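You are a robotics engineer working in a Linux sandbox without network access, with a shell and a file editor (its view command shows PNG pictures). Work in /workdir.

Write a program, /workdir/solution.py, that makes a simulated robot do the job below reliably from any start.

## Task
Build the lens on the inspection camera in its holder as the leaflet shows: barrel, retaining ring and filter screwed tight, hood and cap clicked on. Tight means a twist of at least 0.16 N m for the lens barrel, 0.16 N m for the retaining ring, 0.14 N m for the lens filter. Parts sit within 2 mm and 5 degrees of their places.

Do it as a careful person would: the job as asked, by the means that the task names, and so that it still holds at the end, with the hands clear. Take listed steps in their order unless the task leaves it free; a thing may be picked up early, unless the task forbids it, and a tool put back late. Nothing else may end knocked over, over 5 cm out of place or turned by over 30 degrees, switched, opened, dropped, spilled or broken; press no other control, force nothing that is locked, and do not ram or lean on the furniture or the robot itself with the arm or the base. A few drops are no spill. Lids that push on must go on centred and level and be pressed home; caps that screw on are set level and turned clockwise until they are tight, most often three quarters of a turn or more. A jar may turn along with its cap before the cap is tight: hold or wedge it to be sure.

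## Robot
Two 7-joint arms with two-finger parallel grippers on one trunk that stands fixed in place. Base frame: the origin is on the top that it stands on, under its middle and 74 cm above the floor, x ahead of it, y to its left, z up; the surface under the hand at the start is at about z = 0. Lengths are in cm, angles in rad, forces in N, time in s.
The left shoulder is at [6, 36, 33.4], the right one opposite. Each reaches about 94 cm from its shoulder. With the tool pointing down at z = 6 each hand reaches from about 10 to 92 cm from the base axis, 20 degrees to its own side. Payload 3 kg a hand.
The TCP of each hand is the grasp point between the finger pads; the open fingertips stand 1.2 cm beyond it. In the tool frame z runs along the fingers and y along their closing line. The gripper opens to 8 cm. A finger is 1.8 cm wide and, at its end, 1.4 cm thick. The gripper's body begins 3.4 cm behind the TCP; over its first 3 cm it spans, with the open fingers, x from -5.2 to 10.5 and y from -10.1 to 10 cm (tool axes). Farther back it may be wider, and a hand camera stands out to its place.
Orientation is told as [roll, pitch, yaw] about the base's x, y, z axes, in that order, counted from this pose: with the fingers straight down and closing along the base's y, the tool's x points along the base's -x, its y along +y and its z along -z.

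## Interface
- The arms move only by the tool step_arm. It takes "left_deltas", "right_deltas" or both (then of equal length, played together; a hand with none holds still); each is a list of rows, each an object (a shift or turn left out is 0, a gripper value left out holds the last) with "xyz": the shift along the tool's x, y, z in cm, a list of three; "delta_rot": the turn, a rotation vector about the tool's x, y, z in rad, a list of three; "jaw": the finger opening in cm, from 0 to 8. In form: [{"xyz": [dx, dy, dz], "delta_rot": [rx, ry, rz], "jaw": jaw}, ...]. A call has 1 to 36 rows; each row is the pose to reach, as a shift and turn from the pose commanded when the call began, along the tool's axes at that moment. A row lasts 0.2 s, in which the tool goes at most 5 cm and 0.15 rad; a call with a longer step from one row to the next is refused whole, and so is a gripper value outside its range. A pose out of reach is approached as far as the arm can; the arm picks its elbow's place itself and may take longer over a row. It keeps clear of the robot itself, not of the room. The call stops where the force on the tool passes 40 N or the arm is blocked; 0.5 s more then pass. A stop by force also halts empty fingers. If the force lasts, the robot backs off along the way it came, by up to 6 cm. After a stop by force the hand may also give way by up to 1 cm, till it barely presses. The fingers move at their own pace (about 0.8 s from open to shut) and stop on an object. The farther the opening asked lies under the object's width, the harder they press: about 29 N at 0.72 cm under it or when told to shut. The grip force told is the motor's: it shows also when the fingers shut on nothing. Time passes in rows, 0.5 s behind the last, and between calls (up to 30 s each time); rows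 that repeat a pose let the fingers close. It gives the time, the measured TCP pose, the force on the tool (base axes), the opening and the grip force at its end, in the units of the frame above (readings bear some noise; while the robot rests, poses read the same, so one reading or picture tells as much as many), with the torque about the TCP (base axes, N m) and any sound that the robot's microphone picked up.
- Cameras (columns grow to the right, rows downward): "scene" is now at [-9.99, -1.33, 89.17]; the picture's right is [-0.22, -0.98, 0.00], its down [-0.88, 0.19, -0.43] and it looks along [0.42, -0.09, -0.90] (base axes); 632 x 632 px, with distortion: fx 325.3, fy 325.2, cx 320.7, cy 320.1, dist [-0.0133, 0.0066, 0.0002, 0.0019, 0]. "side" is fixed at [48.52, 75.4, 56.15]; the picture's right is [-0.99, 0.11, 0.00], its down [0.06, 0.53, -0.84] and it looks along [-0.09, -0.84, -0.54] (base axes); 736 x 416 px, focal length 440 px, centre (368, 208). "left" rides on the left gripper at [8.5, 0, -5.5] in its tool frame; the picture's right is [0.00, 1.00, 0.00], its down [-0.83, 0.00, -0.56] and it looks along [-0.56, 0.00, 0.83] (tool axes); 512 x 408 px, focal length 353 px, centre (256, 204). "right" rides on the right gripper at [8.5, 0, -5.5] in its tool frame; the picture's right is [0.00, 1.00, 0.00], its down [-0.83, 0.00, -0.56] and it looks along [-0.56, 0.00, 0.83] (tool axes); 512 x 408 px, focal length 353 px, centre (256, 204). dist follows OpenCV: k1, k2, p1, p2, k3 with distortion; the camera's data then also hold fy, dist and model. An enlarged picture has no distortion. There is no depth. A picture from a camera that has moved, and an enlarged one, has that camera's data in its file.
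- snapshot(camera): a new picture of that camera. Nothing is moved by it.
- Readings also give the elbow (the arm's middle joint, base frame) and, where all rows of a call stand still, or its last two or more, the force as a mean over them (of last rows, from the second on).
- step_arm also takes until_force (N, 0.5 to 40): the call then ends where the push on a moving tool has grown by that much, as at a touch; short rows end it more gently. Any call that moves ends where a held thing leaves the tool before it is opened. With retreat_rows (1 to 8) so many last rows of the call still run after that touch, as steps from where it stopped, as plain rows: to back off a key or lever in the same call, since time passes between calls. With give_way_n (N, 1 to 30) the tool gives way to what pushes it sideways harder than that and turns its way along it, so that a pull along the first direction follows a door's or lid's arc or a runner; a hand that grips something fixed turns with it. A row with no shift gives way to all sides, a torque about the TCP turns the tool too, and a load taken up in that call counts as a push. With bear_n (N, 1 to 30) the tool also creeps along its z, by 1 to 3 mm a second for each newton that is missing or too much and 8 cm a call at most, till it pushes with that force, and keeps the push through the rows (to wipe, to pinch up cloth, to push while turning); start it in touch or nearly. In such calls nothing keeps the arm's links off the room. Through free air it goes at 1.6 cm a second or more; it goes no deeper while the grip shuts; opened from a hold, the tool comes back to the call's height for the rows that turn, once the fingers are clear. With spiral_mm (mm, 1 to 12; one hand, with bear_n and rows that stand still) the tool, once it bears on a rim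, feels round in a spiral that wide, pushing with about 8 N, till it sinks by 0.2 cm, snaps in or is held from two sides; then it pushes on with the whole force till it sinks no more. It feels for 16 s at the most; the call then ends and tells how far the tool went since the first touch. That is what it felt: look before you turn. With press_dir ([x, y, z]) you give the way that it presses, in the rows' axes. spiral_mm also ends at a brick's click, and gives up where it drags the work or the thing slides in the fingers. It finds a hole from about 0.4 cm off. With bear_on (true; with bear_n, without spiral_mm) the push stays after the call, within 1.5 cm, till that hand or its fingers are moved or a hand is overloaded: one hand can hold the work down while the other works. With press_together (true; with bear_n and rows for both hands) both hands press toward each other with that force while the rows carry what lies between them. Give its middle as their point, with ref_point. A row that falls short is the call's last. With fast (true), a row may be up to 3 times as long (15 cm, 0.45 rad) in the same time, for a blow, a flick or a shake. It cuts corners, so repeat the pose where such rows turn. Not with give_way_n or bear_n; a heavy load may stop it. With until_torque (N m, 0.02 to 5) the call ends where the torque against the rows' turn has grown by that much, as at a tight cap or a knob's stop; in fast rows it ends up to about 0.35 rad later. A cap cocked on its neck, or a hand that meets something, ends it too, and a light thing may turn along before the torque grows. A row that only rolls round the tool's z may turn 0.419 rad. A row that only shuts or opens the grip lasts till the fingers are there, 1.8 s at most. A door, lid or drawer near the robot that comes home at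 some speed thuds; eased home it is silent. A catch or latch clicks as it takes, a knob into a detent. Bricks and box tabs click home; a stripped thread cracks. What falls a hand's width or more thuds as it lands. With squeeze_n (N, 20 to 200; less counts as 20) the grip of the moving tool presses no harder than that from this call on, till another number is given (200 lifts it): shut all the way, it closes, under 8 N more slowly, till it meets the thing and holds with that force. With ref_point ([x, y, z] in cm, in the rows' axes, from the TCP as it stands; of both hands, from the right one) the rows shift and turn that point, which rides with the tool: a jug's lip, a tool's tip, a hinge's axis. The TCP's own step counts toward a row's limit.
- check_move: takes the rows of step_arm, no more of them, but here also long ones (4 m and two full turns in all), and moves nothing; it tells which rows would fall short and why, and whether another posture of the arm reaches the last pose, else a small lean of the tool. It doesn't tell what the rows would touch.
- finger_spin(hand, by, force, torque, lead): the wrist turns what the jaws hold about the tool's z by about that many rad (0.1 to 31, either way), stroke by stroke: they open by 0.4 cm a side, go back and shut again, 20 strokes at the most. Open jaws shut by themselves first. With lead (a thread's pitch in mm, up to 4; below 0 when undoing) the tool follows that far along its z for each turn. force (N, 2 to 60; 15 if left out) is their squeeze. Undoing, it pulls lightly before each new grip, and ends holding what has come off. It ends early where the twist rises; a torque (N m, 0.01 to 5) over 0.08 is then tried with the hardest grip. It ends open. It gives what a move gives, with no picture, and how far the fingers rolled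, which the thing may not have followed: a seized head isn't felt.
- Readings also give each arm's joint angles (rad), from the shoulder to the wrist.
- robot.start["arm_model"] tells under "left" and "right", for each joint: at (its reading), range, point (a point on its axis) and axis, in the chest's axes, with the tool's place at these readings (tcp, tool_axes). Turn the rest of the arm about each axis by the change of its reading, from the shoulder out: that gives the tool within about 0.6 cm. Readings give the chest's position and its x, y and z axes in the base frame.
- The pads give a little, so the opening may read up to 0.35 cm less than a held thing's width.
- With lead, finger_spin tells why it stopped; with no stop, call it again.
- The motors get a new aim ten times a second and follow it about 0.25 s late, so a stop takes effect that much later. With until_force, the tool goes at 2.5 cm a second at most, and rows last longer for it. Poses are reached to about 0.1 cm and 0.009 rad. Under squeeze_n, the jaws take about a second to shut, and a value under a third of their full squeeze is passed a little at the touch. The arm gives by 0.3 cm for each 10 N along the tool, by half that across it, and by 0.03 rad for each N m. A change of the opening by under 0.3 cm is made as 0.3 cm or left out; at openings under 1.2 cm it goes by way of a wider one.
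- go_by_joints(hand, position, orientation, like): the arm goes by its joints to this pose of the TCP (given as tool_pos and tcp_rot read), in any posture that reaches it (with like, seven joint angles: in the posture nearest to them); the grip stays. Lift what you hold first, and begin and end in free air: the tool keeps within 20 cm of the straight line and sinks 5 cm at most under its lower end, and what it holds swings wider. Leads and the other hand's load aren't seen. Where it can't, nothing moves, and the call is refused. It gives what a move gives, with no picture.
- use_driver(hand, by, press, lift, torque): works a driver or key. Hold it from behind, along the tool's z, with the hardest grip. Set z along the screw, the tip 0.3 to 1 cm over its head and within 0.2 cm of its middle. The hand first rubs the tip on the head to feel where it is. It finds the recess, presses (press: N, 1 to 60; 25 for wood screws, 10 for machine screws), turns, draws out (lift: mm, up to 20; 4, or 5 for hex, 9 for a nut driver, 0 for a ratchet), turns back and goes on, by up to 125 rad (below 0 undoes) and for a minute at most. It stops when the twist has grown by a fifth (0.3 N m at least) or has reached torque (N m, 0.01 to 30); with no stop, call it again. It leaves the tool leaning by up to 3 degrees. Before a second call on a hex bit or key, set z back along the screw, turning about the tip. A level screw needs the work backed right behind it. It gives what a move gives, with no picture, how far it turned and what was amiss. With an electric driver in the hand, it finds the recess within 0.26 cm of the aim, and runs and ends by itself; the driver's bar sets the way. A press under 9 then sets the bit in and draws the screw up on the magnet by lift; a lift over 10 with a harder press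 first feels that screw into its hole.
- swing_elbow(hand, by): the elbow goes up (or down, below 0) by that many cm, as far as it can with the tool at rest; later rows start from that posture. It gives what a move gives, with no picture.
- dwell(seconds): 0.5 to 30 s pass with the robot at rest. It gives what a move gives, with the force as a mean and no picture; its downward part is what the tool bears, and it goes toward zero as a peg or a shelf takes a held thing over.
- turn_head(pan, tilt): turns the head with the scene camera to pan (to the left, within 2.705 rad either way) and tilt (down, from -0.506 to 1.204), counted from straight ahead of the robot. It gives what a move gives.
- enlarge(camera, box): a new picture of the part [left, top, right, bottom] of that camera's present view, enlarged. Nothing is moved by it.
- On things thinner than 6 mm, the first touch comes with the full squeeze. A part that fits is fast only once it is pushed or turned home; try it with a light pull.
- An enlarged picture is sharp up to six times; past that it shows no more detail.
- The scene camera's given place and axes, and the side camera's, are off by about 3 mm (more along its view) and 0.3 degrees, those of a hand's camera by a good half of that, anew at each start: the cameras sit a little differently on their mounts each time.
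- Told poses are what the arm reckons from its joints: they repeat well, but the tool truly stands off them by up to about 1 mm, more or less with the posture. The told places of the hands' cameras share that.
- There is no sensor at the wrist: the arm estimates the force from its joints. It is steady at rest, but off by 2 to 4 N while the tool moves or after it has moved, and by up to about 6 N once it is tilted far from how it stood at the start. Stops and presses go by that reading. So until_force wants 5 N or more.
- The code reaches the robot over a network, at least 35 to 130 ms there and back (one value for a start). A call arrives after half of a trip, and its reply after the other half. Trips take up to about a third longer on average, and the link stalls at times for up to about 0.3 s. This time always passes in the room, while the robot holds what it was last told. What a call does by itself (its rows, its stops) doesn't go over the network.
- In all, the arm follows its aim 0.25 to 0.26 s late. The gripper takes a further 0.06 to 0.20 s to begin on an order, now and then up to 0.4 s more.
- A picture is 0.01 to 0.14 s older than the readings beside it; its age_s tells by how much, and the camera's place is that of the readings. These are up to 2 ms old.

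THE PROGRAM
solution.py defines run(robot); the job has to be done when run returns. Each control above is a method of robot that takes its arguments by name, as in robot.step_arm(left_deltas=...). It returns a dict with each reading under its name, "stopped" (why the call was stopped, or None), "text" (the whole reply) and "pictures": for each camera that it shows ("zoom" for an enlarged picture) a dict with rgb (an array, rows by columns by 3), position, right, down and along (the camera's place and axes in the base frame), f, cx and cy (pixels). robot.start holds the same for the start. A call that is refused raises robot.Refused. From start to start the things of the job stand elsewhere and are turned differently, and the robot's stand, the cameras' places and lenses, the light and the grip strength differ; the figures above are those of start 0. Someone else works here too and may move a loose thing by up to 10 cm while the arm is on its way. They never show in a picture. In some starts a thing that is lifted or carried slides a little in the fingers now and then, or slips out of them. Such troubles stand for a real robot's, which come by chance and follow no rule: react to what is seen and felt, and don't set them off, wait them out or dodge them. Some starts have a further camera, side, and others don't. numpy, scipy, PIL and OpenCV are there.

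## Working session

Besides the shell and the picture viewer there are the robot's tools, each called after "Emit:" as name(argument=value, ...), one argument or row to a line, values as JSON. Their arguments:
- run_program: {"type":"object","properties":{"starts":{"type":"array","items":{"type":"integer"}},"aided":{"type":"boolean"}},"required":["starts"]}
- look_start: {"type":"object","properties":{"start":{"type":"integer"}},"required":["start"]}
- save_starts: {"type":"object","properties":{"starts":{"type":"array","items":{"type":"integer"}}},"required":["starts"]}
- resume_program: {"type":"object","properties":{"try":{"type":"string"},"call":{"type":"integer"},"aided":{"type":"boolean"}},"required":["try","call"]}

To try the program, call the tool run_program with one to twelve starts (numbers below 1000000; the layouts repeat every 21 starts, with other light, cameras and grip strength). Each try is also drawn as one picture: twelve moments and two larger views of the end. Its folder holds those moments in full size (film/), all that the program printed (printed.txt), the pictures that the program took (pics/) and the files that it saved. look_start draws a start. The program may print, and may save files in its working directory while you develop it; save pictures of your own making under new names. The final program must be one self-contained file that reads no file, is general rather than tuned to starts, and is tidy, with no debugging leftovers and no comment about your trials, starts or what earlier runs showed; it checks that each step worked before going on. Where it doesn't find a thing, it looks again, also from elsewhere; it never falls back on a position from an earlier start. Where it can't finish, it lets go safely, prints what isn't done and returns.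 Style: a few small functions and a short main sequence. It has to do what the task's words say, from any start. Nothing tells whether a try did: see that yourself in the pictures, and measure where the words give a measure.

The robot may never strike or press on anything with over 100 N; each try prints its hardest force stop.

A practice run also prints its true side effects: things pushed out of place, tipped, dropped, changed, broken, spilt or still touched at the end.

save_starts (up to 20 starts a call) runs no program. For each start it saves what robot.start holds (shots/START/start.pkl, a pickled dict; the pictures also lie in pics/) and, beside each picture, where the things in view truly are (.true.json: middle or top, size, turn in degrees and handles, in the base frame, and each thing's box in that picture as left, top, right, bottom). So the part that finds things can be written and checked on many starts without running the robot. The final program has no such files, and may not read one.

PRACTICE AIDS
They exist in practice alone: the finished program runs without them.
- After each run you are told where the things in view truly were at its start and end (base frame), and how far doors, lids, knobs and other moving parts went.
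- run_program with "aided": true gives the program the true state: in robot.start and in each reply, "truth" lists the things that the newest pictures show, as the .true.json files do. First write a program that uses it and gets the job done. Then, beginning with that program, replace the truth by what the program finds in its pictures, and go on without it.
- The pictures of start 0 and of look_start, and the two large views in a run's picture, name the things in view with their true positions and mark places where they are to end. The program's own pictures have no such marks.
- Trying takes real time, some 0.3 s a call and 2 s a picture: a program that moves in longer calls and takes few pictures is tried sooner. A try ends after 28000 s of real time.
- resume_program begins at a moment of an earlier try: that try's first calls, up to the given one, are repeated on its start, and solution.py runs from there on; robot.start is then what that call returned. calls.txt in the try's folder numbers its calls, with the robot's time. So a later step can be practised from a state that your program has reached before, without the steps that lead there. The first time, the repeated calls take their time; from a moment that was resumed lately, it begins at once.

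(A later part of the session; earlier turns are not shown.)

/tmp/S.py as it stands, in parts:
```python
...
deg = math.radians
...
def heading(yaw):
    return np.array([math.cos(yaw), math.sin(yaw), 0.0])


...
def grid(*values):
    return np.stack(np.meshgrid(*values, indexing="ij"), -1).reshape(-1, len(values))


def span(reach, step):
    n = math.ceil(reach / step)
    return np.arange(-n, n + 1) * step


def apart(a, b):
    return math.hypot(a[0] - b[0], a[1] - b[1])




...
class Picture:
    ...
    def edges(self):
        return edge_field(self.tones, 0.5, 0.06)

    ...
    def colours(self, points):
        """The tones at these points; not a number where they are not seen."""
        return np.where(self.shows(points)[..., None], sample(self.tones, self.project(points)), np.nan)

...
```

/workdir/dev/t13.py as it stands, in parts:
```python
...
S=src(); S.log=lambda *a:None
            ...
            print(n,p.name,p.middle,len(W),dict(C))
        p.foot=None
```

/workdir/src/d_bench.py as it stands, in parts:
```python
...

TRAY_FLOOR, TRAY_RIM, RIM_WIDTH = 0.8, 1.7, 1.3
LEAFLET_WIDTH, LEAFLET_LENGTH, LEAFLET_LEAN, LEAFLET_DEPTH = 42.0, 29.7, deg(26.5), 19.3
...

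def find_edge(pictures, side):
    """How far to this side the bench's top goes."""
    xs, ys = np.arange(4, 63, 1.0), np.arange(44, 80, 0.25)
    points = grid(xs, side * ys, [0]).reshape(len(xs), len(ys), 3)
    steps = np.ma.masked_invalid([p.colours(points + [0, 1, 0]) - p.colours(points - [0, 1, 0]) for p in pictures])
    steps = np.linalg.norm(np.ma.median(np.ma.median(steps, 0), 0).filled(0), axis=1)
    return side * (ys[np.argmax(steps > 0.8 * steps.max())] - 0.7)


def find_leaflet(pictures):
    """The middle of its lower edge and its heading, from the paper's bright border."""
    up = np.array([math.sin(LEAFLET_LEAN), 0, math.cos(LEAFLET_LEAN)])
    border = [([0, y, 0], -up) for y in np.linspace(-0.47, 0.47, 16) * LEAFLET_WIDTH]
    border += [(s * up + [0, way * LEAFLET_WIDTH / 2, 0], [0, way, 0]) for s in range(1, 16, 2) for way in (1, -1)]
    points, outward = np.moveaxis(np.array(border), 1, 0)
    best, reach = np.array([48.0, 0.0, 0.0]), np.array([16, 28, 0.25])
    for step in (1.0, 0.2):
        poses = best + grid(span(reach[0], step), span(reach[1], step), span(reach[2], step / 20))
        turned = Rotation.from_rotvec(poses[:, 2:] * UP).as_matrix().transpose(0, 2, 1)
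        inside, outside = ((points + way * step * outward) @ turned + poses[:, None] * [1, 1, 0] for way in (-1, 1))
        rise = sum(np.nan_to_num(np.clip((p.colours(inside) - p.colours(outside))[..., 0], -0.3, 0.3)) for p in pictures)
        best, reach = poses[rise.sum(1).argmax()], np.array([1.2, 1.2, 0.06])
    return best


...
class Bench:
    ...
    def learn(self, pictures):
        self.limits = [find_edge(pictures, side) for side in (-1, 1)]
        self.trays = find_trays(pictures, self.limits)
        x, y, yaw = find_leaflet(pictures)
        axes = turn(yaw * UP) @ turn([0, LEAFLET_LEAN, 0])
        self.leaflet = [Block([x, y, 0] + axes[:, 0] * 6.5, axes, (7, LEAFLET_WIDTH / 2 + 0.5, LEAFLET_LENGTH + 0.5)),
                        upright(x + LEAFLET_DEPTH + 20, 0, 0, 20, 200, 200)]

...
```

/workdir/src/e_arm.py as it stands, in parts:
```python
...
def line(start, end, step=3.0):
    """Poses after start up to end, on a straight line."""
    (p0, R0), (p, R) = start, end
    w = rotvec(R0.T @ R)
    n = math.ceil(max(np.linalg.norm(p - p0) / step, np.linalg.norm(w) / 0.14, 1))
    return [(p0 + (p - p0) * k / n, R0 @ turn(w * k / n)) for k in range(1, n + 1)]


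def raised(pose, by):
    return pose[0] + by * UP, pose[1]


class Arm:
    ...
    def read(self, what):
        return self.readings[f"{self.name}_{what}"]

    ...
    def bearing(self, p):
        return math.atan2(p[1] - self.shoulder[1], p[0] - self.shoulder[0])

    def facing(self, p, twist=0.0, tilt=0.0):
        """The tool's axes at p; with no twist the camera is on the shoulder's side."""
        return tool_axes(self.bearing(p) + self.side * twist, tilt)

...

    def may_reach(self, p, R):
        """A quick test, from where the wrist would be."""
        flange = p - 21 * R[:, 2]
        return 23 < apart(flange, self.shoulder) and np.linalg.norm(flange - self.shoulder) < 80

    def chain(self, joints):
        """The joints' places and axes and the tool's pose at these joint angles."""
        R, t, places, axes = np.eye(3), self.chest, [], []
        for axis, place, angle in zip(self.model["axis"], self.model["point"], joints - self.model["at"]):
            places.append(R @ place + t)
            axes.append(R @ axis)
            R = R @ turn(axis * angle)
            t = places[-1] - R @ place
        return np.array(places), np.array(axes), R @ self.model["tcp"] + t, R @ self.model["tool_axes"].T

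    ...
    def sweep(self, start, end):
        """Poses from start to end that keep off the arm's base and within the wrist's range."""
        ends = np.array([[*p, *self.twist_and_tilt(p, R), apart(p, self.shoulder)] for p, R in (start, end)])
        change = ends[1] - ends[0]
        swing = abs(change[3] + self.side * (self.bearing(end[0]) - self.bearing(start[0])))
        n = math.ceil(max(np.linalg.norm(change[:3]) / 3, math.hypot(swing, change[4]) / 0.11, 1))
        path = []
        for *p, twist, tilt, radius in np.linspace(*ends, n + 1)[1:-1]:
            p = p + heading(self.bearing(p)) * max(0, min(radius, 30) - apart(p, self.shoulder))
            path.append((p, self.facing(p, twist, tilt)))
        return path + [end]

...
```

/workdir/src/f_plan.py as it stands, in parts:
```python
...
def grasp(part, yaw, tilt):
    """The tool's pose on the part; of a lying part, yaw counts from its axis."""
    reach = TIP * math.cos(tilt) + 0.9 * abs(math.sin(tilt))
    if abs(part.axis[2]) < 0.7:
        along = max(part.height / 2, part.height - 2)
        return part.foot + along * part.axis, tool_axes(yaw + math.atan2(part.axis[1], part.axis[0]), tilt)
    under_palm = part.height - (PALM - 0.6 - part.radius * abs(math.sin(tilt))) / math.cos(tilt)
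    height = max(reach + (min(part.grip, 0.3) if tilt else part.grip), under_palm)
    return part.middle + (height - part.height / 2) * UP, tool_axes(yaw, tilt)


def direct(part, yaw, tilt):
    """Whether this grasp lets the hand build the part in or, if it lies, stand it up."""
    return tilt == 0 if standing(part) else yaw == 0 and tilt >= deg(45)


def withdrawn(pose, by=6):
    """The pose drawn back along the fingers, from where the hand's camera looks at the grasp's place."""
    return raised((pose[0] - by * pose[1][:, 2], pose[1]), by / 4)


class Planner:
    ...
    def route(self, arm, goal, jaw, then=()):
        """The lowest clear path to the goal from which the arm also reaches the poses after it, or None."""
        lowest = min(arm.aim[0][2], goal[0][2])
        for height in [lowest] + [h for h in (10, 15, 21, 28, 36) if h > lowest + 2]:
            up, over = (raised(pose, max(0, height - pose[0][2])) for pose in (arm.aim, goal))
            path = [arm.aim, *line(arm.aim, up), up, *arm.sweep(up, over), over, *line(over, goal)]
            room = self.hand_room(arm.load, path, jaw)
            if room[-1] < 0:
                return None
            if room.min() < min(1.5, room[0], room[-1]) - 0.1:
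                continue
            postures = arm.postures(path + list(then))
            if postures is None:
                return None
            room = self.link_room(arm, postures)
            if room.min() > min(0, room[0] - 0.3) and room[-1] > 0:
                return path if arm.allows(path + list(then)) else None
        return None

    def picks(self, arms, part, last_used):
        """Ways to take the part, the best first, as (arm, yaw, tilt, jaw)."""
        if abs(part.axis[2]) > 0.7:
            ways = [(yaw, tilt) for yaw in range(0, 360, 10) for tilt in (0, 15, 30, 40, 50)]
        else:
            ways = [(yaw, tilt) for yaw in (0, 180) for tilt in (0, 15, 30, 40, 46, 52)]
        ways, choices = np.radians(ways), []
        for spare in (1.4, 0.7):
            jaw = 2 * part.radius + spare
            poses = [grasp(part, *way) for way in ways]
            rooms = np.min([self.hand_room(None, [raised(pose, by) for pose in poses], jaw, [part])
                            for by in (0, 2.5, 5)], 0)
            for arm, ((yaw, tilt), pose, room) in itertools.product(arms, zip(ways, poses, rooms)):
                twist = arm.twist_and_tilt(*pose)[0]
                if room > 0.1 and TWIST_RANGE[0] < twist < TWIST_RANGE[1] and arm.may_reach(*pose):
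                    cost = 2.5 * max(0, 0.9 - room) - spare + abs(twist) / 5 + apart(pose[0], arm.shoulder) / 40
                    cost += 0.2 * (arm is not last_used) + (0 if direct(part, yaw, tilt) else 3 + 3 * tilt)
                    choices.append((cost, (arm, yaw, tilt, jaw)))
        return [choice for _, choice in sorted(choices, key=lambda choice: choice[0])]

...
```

View /workdir/out/a.png

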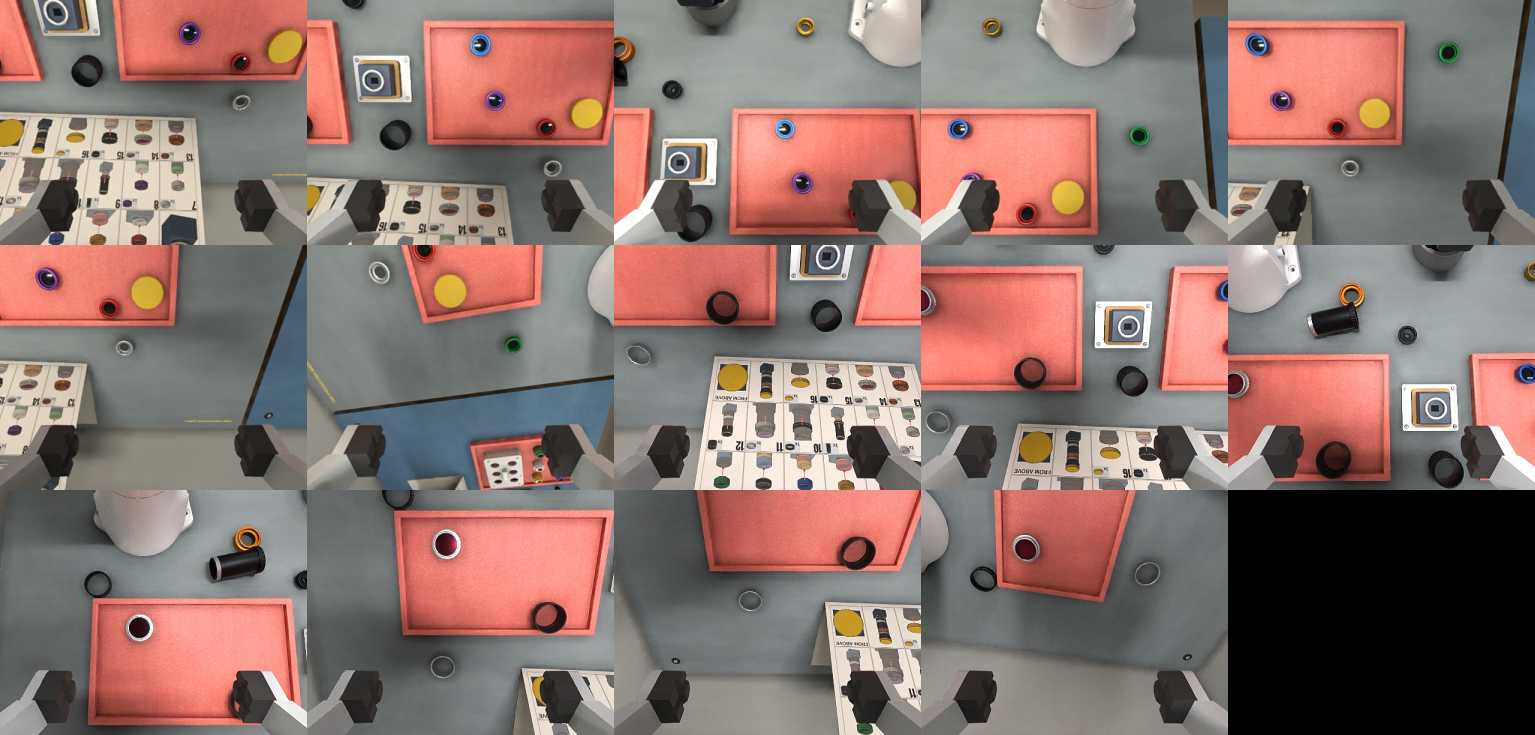

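```bash
cd /workdir && python3 - <<'EOF'
s=open('src/d_bench.py').read()
old=s[s.index('def find_edge'):s.index('def find_leaflet')]
new='''def find_limits(pictures):
    """How far the bench's top goes to the right and to the left, from the change of colour at both its edges."""
    xs, shifts, evidence = np.arange(4, 63, 1.0), span(17, 0.25), 0
    for edge in (-BENCH_WIDTH / 2, BENCH_WIDTH / 2):
        points = grid(xs, shifts + edge, [0]).reshape(len(xs), len(shifts), 3)
        steps = np.ma.masked_invalid([p.colours(points + [0, 1, 0]) - p.colours(points - [0, 1, 0]) for p in pictures])
        steps = np.linalg.norm(np.ma.median(np.ma.median(steps, 0), 0).filled(0), axis=1)
        evidence += np.convolve(steps / steps.max(), np.ones(7), "same")
    return shifts[evidence.argmax()] + np.array([-1, 1]) * (BENCH_WIDTH / 2 - 0.6)


'''
s=s.replace(old,new).replace("[find_edge(pictures, side) for side in (-1, 1)]","find_limits(pictures)").replace("TRAY_FLOOR, TRAY_RIM, RIM_WIDTH =","BENCH_WIDTH = 120.0\nTRAY_FLOOR, TRAY_RIM, RIM_WIDTH =")
open('src/d_bench.py','w').write(s)

s=open('src/e_arm.py').read()
old=s[s.index('    def may_reach'):s.index('    def chain')]
new='''    def may_reach(self, p, R):
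        """A quick test, from how far the wrist would be from the shoulder."""
        x, y, z = (p - self.shoulder) @ R
        return 22.6 < math.hypot(math.hypot(x, y) - 8.8, z - 21) < 70

    def pushed_out(self, p, R):
        """The pose, moved away from the shoulder if the arm cannot fold so far."""
        for _ in range(30):
            if apart(p, self.shoulder) < 33 and not self.may_reach(p, R):
                p = p + 0.5 * heading(self.bearing(p))
        return p, R

'''
s=s.replace(old,new)
s=s.replace("""            path.append((p, self.facing(p, twist, tilt)))""","""            path.append(self.pushed_out(p, self.facing(p, twist, tilt)))""")
open('src/e_arm.py','w').write(s)

s=open('src/f_plan.py').read()
s=s.replace("""            up, over = (raised(pose, max(0, height - pose[0][2])) for pose in (arm.aim, goal))
            path = [arm.aim, *line(arm.aim, up), up, *arm.sweep(up, over), over, *line(over, goal)]
""","""            up, down = ([pose] + [arm.pushed_out(*raised(pose, by)) for by in np.arange(height - pose[0][2], 1, -3)[::-1]]
                        for pose in (arm.aim, goal))
            path = [*up, up[-1], *arm.sweep(up[-1], down[-1]), *down[::-1]]
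""")
s=s.replace("(min(part.grip, 0.3) if tilt else part.grip)","(max(part.grip - 0.15, 0.25) if tilt else part.grip)")
s=s.replace("for tilt in (0, 15, 30, 40, 50)]","for tilt in (-15, 0, 8, 15, 22, 30, 40, 48)]")
s=s.replace("arm.may_reach(*pose):\n                    cost","all(arm.may_reach(*q) for q in (pose, raised(pose, 3), withdrawn(pose))):\n                    cost")
s=s.replace("(0 if direct(part, yaw, tilt) else 3 + 3 * tilt)","2 * abs(tilt) + (0 if direct(part, yaw, tilt) else 3)")
open('src/f_plan.py','w').write(s)
EOF
rm dev/lay.pkl; sed -i "s/W\[:20\]/W[:400]/" dev/t13.py; python3 - <<'EOF'
s=open('/workdir/dev/t13.py').read()
s=s.replace("        p.foot=None","""        elif k>40 or W[k][2]>S.deg(31) or W[k][2]<0 or 'barrel' in p.name: print('   ',n,p.name,p.middle,k,W[k][0].name,np.degrees(W[k][1:3]),W[k][3])
        p.foot=None""")
open('/workdir/dev/t13.py','w').write(s)
EOF
time python3 dev/t13.py
```

```text
Traceback (most recent call last):
  File "/workdir/dev/t13.py", line 17, in <module>
    for n,r,job in layouts(S):
                   ~~~~~~~^^^
  File "/workdir/dev/lay.py", line 12, in layouts
    if 'barrel' in p.name: g=max((b.guess(p,s,S.Picture(**z),4) for _,s,z in Z if S.apart(s,c)<5),key=lambda q:q[1])[0]; P.append((g.foot,g.axis))
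                             ~~~^^^^^^^^^^^^^^^^^^^^^^^^^^^^^^^^^^^^^^^^^^^^^^^^^^^^^^^^^^^^^^^^^^^^^^^^^^^^^^^^^^^^
ValueError: max() iterable argument is empty

real	0m39.743s
user	0m40.367s
sys	0m1.153s
```

```bash
cd /workdir && ls . src dev runs | head -150 && wc -l src/*.py
```

```text
.:
dev
out
pics
runs
shots
solution.py
src
start0

dev:
cal0.py
data.py
devhead.py
e1.py
e2.py
e3.py
fake.py
fit0.py
lay.pkl
lay.py
lib0.py
mkD.py
mont.py
orth0.py
r1.py
shape0.py
showD.py
t1.py
t10.py
t11.py
t12.py
t13.py
t14.py
t15.py
t2.py
t3.py
t4.py
t5.py
t6.py
t7.py
t8.py
t9.py
truth.pkl
util.py
zooms.pkl

runs:
003_start0
004_start0
005_start0
006_start15
006_start18
007_start13
008_start17
009_start20
010_start0
010_start1
010_start10
010_start11
010_start2
010_start3
010_start4
010_start5
010_start6
010_start7
010_start8
010_start9
011_start1
011_start13
011_start16
011_start2
011_start3
011_start5
011_start6
011_start9
012_start0
012_start1
012_start13
012_start2
012_start5
012_start8
013_start0
013_start1
013_start10
013_start2
013_start5
013_start8
014_start11
014_start12
014_start14
014_start15
014_start16
014_start17
014_start18
014_start3
014_start4
014_start6
014_start7
014_start9
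015_start19
015_start20

src:
a_head.py
b_parts.py
c_vision.py
d_bench.py
e_arm.py
f_plan.py
g_job.py
   70 src/a_head.py
   84 src/b_parts.py
  195 src/c_vision.py
  162 src/d_bench.py
  261 src/e_arm.py
  114 src/f_plan.py
  223 src/g_job.py
 1109 total
```

```bash
cd /workdir && cat src/a_head.py src/b_parts.py src/c_vision.py
```

```text
"""Builds the lens on the inspection camera, part by part in the leaflet's order.

Lengths are in cm and angles in rad, in the base frame. Every part is a solid of revolution: it is
found and measured by fitting the outline of its cross-section to the hand cameras' pictures.
"""
import itertools
import math
from dataclasses import dataclass, replace
from functools import cached_property

import cv2
import numpy as np
from scipy.ndimage import maximum_filter
from scipy.optimize import least_squares, linear_sum_assignment
from scipy.spatial.transform import Rotation

UP = np.array([0.0, 0.0, 1.0])
deg = math.radians


class Trouble(Exception):
    """A step did not work."""


# ---------------------------------------------------------------- geometry

def unit(v):
    v = np.asarray(v, float)
    return v / (np.linalg.norm(v, axis=-1, keepdims=True) + 1e-12)


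def turn(rotvec):
    return cv2.Rodrigues(np.asarray(rotvec, float))[0]


def rotvec(R):
    return Rotation.from_matrix(R).as_rotvec()


def heading(yaw):
    return np.array([math.cos(yaw), math.sin(yaw), 0.0])


def tool_axes(yaw, tilt=0.0):
    """Fingers down and closing level; a positive tilt lifts the hand's camera side."""
    return turn(yaw * UP) @ turn([0, tilt, 0]) @ np.diag([-1.0, 1.0, -1.0])


def yaw_of(R):
    return math.atan2(-R[0, 1], R[1, 1])


def axes_about(axis):
    x = unit(np.cross([0, 1, 0] if abs(axis[1]) < 0.9 else [1, 0, 0], axis))
    return np.stack([x, np.cross(axis, x), axis], 1)


def grid(*values):
    return np.stack(np.meshgrid(*values, indexing="ij"), -1).reshape(-1, len(values))


def span(reach, step):
    n = math.ceil(reach / step)
    return np.arange(-n, n + 1) * step


def apart(a, b):
    return math.hypot(a[0] - b[0], a[1] - b[1])




# ---------------------------------------------------------------- the parts

@dataclass(eq=False)
class Part:
    name: str
    profile: list                   # the cross-section's corners (radius, height), anticlockwise
    colour: tuple
    seat: float = 0.0               # height of its foot once built in
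    grip: float = 0.6               # height of the fingertips over its foot
    joint: str = "set"              # or "screw" or "click"
    patch: tuple = None             # radius, height and colour of a second colour on it
    foot: np.ndarray = None
    axis: np.ndarray = None
    among: tuple = ()               # other parts that may hide some of it

    def __post_init__(self):
        self.profile = np.array(self.profile, float)
        self.radius, self.height = self.profile.max(0)

    @property
    def middle(self):
        return self.foot + self.axis * self.height / 2

    @property
    def top(self):
        return self.foot + self.axis * self.height

    @property
    def depth(self):
        """How far under its middle its lowest point is."""
        r, z = self.profile.T
        return max(r * math.hypot(*self.axis[:2]) + (self.height / 2 - z) * self.axis[2])

    def at(self, foot, axis=UP):
        return replace(self, foot=foot, axis=axis)

    def move_to(self, seen):
        self.foot, self.axis = (seen.foot, seen.axis) if seen else (None, None)

    def lying(self, yaw):
        """Its axis when it lies on its side."""
        return min((unit(heading(yaw) + slope * UP) for slope in span(0.06, 0.015)), key=lambda a: self.at(UP, a).depth)

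    def resting(self, place, axis=UP):
        return self.at(place + self.at(place, axis).depth * UP - axis * self.height / 2, axis)


def cell(height, bore):
    return [(bore, 0), (1.1, 0), (1.2, 0.1), (1.2, 0.4), (1.65, 0.4), (1.7, 0.45), (1.7, height - 0.05),
            (1.65, height), (1.33, height), (1.24, height - 0.09), (1.24, height - 0.45), (bore, height - 0.45)]


def ring(height, *band):
    return [(2.1, 0), (2.35, 0), *band, (2.35, height - 0.04), (2.31, height), (2.14, height), (2.1, height - 0.04)]


BLACK, SILVER = (26, 26, 26), (175, 175, 175)
MOUNT = Part("camera's mount", [(1.24, 0), (1.75, 0), (1.75, 0.54), (1.69, 0.6), (1.32, 0.6), (1.24, 0.52)],
             SILVER, 4.6, patch=(3.3, -2.4, (170, 135, 75)))
PARTS = [
    Part("rear lens cell", cell(1.4, 0), (125, 29, 23), 4.8),
    Part("short spacer", cell(1.2, 0.95), (150, 115, 35), 5.8),
    Part("second lens cell", cell(1.6, 0), (38, 80, 155), 6.6),
    Part("aperture stop", cell(1.3, 0.38), BLACK, 7.8),
    Part("third lens cell", cell(1.4, 0), (34, 110, 54), 8.7),
    Part("long spacer", cell(1.8, 0.95), SILVER, 9.7),
    Part("front lens cell", cell(1.6, 0), (105, 58, 128), 11.1),
    Part("lens barrel", [(1.8, 0), (2.4, 0), (2.4, 0.85), (2.04, 0.85), (2.04, 8.2), (1.8, 8.2)],
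         BLACK, 4.6, 6.0, "screw", (2.04, 7.85, SILVER)),
    Part("iris ring", ring(1.4, (2.4, 0.08), (2.4, 0.58), (2.35, 0.6)), BLACK, 5.45, 0.7),
    Part("scale ring", ring(1.2), SILVER, 6.85, 0.5),
    Part("focus ring", ring(3.6, (2.41, 0.3), (2.41, 3.3), (2.35, 3.32)), BLACK, 8.05, 1.8),
    Part("retaining ring", [(2.1, 0), (2.35, 0), (2.39, 0.7), (2.39, 1.35), (2.33, 1.45), (2.04, 1.45), (2.04, 2),
                            (1.75, 2), (1.75, 1.2), (1.36, 1.2), (1.36, 0.7), (2.1, 0.7)],
         (190, 105, 22), 12.1, 0.5, "screw"),
    Part("lens filter", [(2.1, 0), (2.38, 0), (2.38, 0.86), (2.33, 0.9), (2.03, 0.9), (2.03, 1.4), (1.8, 1.4),
                         (1.8, 1), (0, 1), (0, 0.6), (2.1, 0.6)], SILVER, 13.55, 0.25, "screw"),
    Part("lens hood", [(2.09, 0), (2.4, 0), (2.4, 0.7), (2.7, 1.3), (2.7, 2.6), (2.52, 2.6), (2.52, 1.3), (2.09, 0.7)],
         BLACK, 14.45, 1.4, "click"),
    Part("dust cap", [(0, 0), (2.47, 0), (2.47, 0.65), (2.67, 0.65), (2.67, 1.3), (0, 1.3)],
         (205, 168, 48), 16.4, 0.75, "click"),
]


# ---------------------------------------------------------------- pictures

def sample(image, pixels):
    """The image's values at these pixels."""
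    flat = pixels.reshape(-1, 2).astype(np.float32) - 0.5
    padded = np.pad(flat, ((0, 512 - len(flat) % 512), (0, 0))).reshape(-1, 512, 2)
    values = cv2.remap(image, padded, None, cv2.INTER_LINEAR, borderMode=cv2.BORDER_REPLICATE)
    return values.reshape(-1, 3)[:len(flat)].reshape(*pixels.shape[:-1], 3)


def edge_field(image, blur, faint):
    """Per pixel: the edge's direction as a vector of twice its angle, and its strength, from 0 to 1."""
    gx, gy = (cv2.Sobel(image, -1, *d, scale=1 / 8) for d in ((1, 0), (0, 1)))
    field = np.stack([gx * gx - gy * gy, 2 * gx * gy, gx * gx + gy * gy], -1).sum(2)
    field = cv2.GaussianBlur(field, (0, 0), blur)
    return field / (field[..., 2:] + faint ** 2)


@dataclass
class Picture:
    position: np.ndarray
    axes: np.ndarray                # columns: right, down, along
    f: float
    centre: tuple
    rgb: np.ndarray = None

    @cached_property
    def tones(self):
        return cv2.GaussianBlur(np.log(self.rgb.astype(np.float32) + 25), (0, 0), 0.7)

    @cached_property
    def edges(self):
        return edge_field(self.tones, 0.5, 0.06)

    def corrected(self, error):
        """The picture with its camera shifted and turned along its own axes."""
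        return replace(self, position=self.position + self.axes @ error[:3], axes=self.axes @ turn(error[3:]))

    def reduced(self, by):
        rgb = cv2.resize(self.rgb, None, fx=by, fy=by, interpolation=cv2.INTER_AREA)
        return replace(self, f=self.f * by, centre=np.multiply(self.centre, by), rgb=rgb)

    def project(self, points):
        local = (points - self.position) @ self.axes
        return self.f * local[..., :2] / np.maximum(local[..., 2:], 0.1) + self.centre

    def scale(self, point):
        """Pixels per cm there."""
        return self.f / max((point - self.position) @ self.axes[:, 2], 0.1)

    def shows(self, points):
        """Which points lie in the picture and not behind the open fingers."""
        pixels = self.project(points)
        across, down = np.moveaxis((pixels - self.centre) / self.f, -1, 0)
        inside = (pixels > 2).all(-1) & (pixels < np.array(self.rgb.shape[1::-1]) - 2).all(-1)
        return inside & ((down < 0.27) | (abs(across) < 0.37))

    def colours(self, points):
        """The tones at these points; not a number where they are not seen."""
        return np.where(self.shows(points)[..., None], sample(self.tones, self.project(points)), np.nan)

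    def normals(self, points, tangents):
        along = unit(self.project(points + 0.01 * tangents) - self.project(points))
        return along[:, ::-1] * [1, -1]

    def support(self, points, tangents, shifts):
        """How well a line's points lie on edges of their direction, for each shift of the line."""
        nx, ny = self.normals(points, tangents).T
        field = sample(self.edges, self.project(points + shifts[:, None]))
        return (field[..., 0] * (nx * nx - ny * ny) + field[..., 1] * 2 * nx * ny).mean(1)

    def nearest_edges(self, points, tangents, reach):
        """For each point of a line: the edge's pixel beside it, the normal there and a weight."""
        pixels, normals = self.project(points), self.normals(points, tangents)
        steps = span(reach + 1, 0.5)
        rays = pixels[:, None] + steps[:, None] * normals[:, None]
        tones = np.mean([sample(self.tones, rays + k * normals[:, None, ::-1] * [1, -1]) for k in range(-2, 3)], 0)
        rise = np.linalg.norm(tones[:, 2:] - tones[:, :-2], axis=2)
        before, here, after, steps = rise[:, :-2], rise[:, 1:-1], rise[:, 2:], steps[2:-2]
        peaks = (here > before) & (here >= after)
        best = np.arange(len(points)), np.argmax(peaks * np.sqrt(here) * np.exp(-(steps / reach) ** 2), 1)
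        fine = (before - after) / np.minimum(before - 2 * here + after, -1e-9)
        offsets = steps[best[1]] + 0.25 * np.clip(fine[best], -1, 1)
        return pixels + offsets[:, None] * normals, normals, peaks[best] * np.minimum(here[best] / 0.06, 1)


# ---------------------------------------------------------------- seeing a part

def facets(part):
    """The cross-section's sides and their outward normals."""
    sides = np.roll(part.profile, -1, 0) - part.profile
    return sides, unit(sides[:, ::-1] * [1, -1])


def revolve(part, sections, angles):
    """Vectors (radius, height) of the cross-section turned about the part's axis."""
    local = np.stack([sections[:, 0] * np.cos(angles), sections[:, 0] * np.sin(angles), sections[:, 1]], 1)
    return local @ axes_about(part.axis).T


def unhidden(part, points, eye):
    """Which points neither the part nor those around it hide."""
    rays = points[:, None] + unit(eye - points)[:, None] * np.linspace(0.2, 3, 50)[:, None] ** 2
    seen = np.ones(len(points), bool)
    for solid in (part, *part.among):
        body = np.zeros((900, 300), np.uint8)
        cv2.fillPoly(body, [np.round(solid.profile * 100).astype(np.int32) + [0, 5]], 1)
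        x, y, z = np.moveaxis((rays - solid.foot) @ axes_about(solid.axis) * 100, -1, 0)
        cells = np.clip(z + 5.5, 0, 899).astype(int), np.minimum(np.hypot(x, y) + 0.5, 299).astype(int)
        seen &= ~cv2.erode(body, np.ones((3, 3)))[cells].any(1)
    return seen


def outline(part, eye, n):
    """Points and tangents of the part's contours as seen from there, n to a circle."""
    sides, normals = facets(part)
    x, y, z = (eye - part.foot) @ axes_about(part.axis)
    angles = np.linspace(0, math.tau, n, endpoint=False)
    lines = []
    for (r, h), side, before, normal in zip(part.profile, sides, np.roll(normals, 1, 0), normals):
        sight = np.stack([x * np.cos(angles) + y * np.sin(angles) - r, np.full(n, z - h)], 1)
        if r > 0 and before[0] * normal[1] > before[1] * normal[0]:
            lines += [(r, h, a, 1, 0, a + math.pi / 2) for a in angles[(sight @ before) * (sight @ normal) < 0]]
        grazing = (normal[0] * r + normal[1] * (h - z)) / (normal[0] * math.hypot(x, y) + 1e-9)
        if normal[0] > 0.5 and abs(grazing) < 1:
            count = int(np.linalg.norm(side) * n / 12)
            for k, way in itertools.product(range(count), (1, -1)):
                a = math.atan2(y, x) + way * math.acos(grazing)
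                lines.append((*((r, h) + side * (k + 0.5) / count), a, *unit(side), a))
    lines = np.array(lines)
    points, tangents = part.foot + revolve(part, lines[:, :2], lines[:, 2]), revolve(part, lines[:, 3:5], lines[:, 5])
    seen = unhidden(part, points, eye)
    return points[seen], tangents[seen]


def colour_match(part, picture):
    """How like the part's colours the picture is where the part would be, from 0 to 1."""
    sides, normals = facets(part)
    skin = np.array([(*(corner + side * k), *normal) for corner, side, normal in zip(part.profile, sides, normals)
                     for k in np.linspace(0, 1, round(np.linalg.norm(side) / 0.2) + 2)[1:-1]])
    skin, angles = np.repeat(skin, 16, 0), np.tile(np.arange(16) * math.tau / 16, len(skin))
    upward = (revolve(part, skin[:, 2:], angles)[:, 2] > 0.85) & (skin[:, 0] > 0.65 * part.radius)
    areas = [(part.foot + revolve(part, skin[upward, :2], angles[upward]), part.colour)]
    if part.patch:
        areas.append((part.foot + revolve(part, np.tile(part.patch[:2], (16, 1)), angles[:16]), part.patch[2]))
    match = 1.0
    for points, colour in areas:
        points = points[unhidden(part, points, picture.position)]
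        if len(points):
            gain, paler = grid(np.geomspace(0.4, 2, 16), [-0.08, 0, 0.12]).T[..., None]
            shades = np.log(np.clip(gain * (colour + paler * (max(colour) - np.array(colour))), 0, 255) + 25)
            misses = np.linalg.norm(sample(picture.tones, picture.project(points))[:, None] - shades, axis=2).min(1)
            match /= 1 + (np.quantile(misses, 0.4) / 0.27) ** 4
    return match


def search(part, picture, shifts):
    """The part at the best of these shifts, and how well its outline lies on edges there."""
    fit = picture.support(*outline(part, picture.position, 32), shifts)
    return part.at(part.foot + shifts[fit.argmax()], part.axis), fit.max()


def refine(part, picture, rise=0.001, lean=0.001, reaches=(0.2, 0.1, 0.05)):
    """The part fitted to the picture's edges, free to rise and lean by about so much, and how well it fits."""
    slack = np.array([0.3, 0.3, rise, lean, lean, 0.1])
    scale = picture.scale(part.middle)
    blur = max(0.8, 0.02 * scale)
    for reach in reaches:
        points, tangents = outline(part, picture.position, 100)
        edges, normals, weights = picture.nearest_edges(points, tangents, max(reach * scale, 2))
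        weights *= ((edges > 3) & (edges < np.array(picture.rgb.shape[1::-1]) - 3)).all(1)
        miss = ((picture.project(points) - edges) * normals).sum(1) / blur
        pull = np.stack([((picture.project(points + d) - picture.project(points)) * normals).sum(1)
                         for d in np.eye(3) * 0.001], 1) / (0.001 * blur)
        J = np.hstack([pull, np.cross(points - part.middle, pull)]) * slack
        step = np.zeros(6)
        for tolerance in np.geomspace(max(reach * scale / blur / 2, 1), 1, 6):
            weighted = J.T * weights / (1 + ((miss + J @ step) / tolerance) ** 2) ** 2 / 10
            step = -np.linalg.solve(weighted @ J + np.eye(6), weighted @ miss)
        axis = turn(step[3:] * slack[3:]) @ part.axis
        part = part.at(part.middle + step[:3] * slack[:3] - axis * part.height / 2, axis)
    return part, np.mean(weights * np.exp(-(miss + J @ step) ** 2))


def recognise(guesses, picture, shifts, **freedom):
    """The best of these guesses at a part's pose fitted to the picture, and a score from 0 to 1."""
    coarse = picture.reduced(min(1, 13 / picture.scale(guesses[0].middle)))
    best = guesses[0], 0.0
    for guess, fit in sorted((search(guess, coarse, shifts) for guess in guesses), key=lambda found: -found[1])[:4]:
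        if fit > 0.2 and colour_match(guess, picture) > 0.1:
            guess, fit = refine(guess, picture, **freedom)
            best = max(best, (guess, fit * colour_match(guess, picture)), key=lambda found: found[1])
    return best
```

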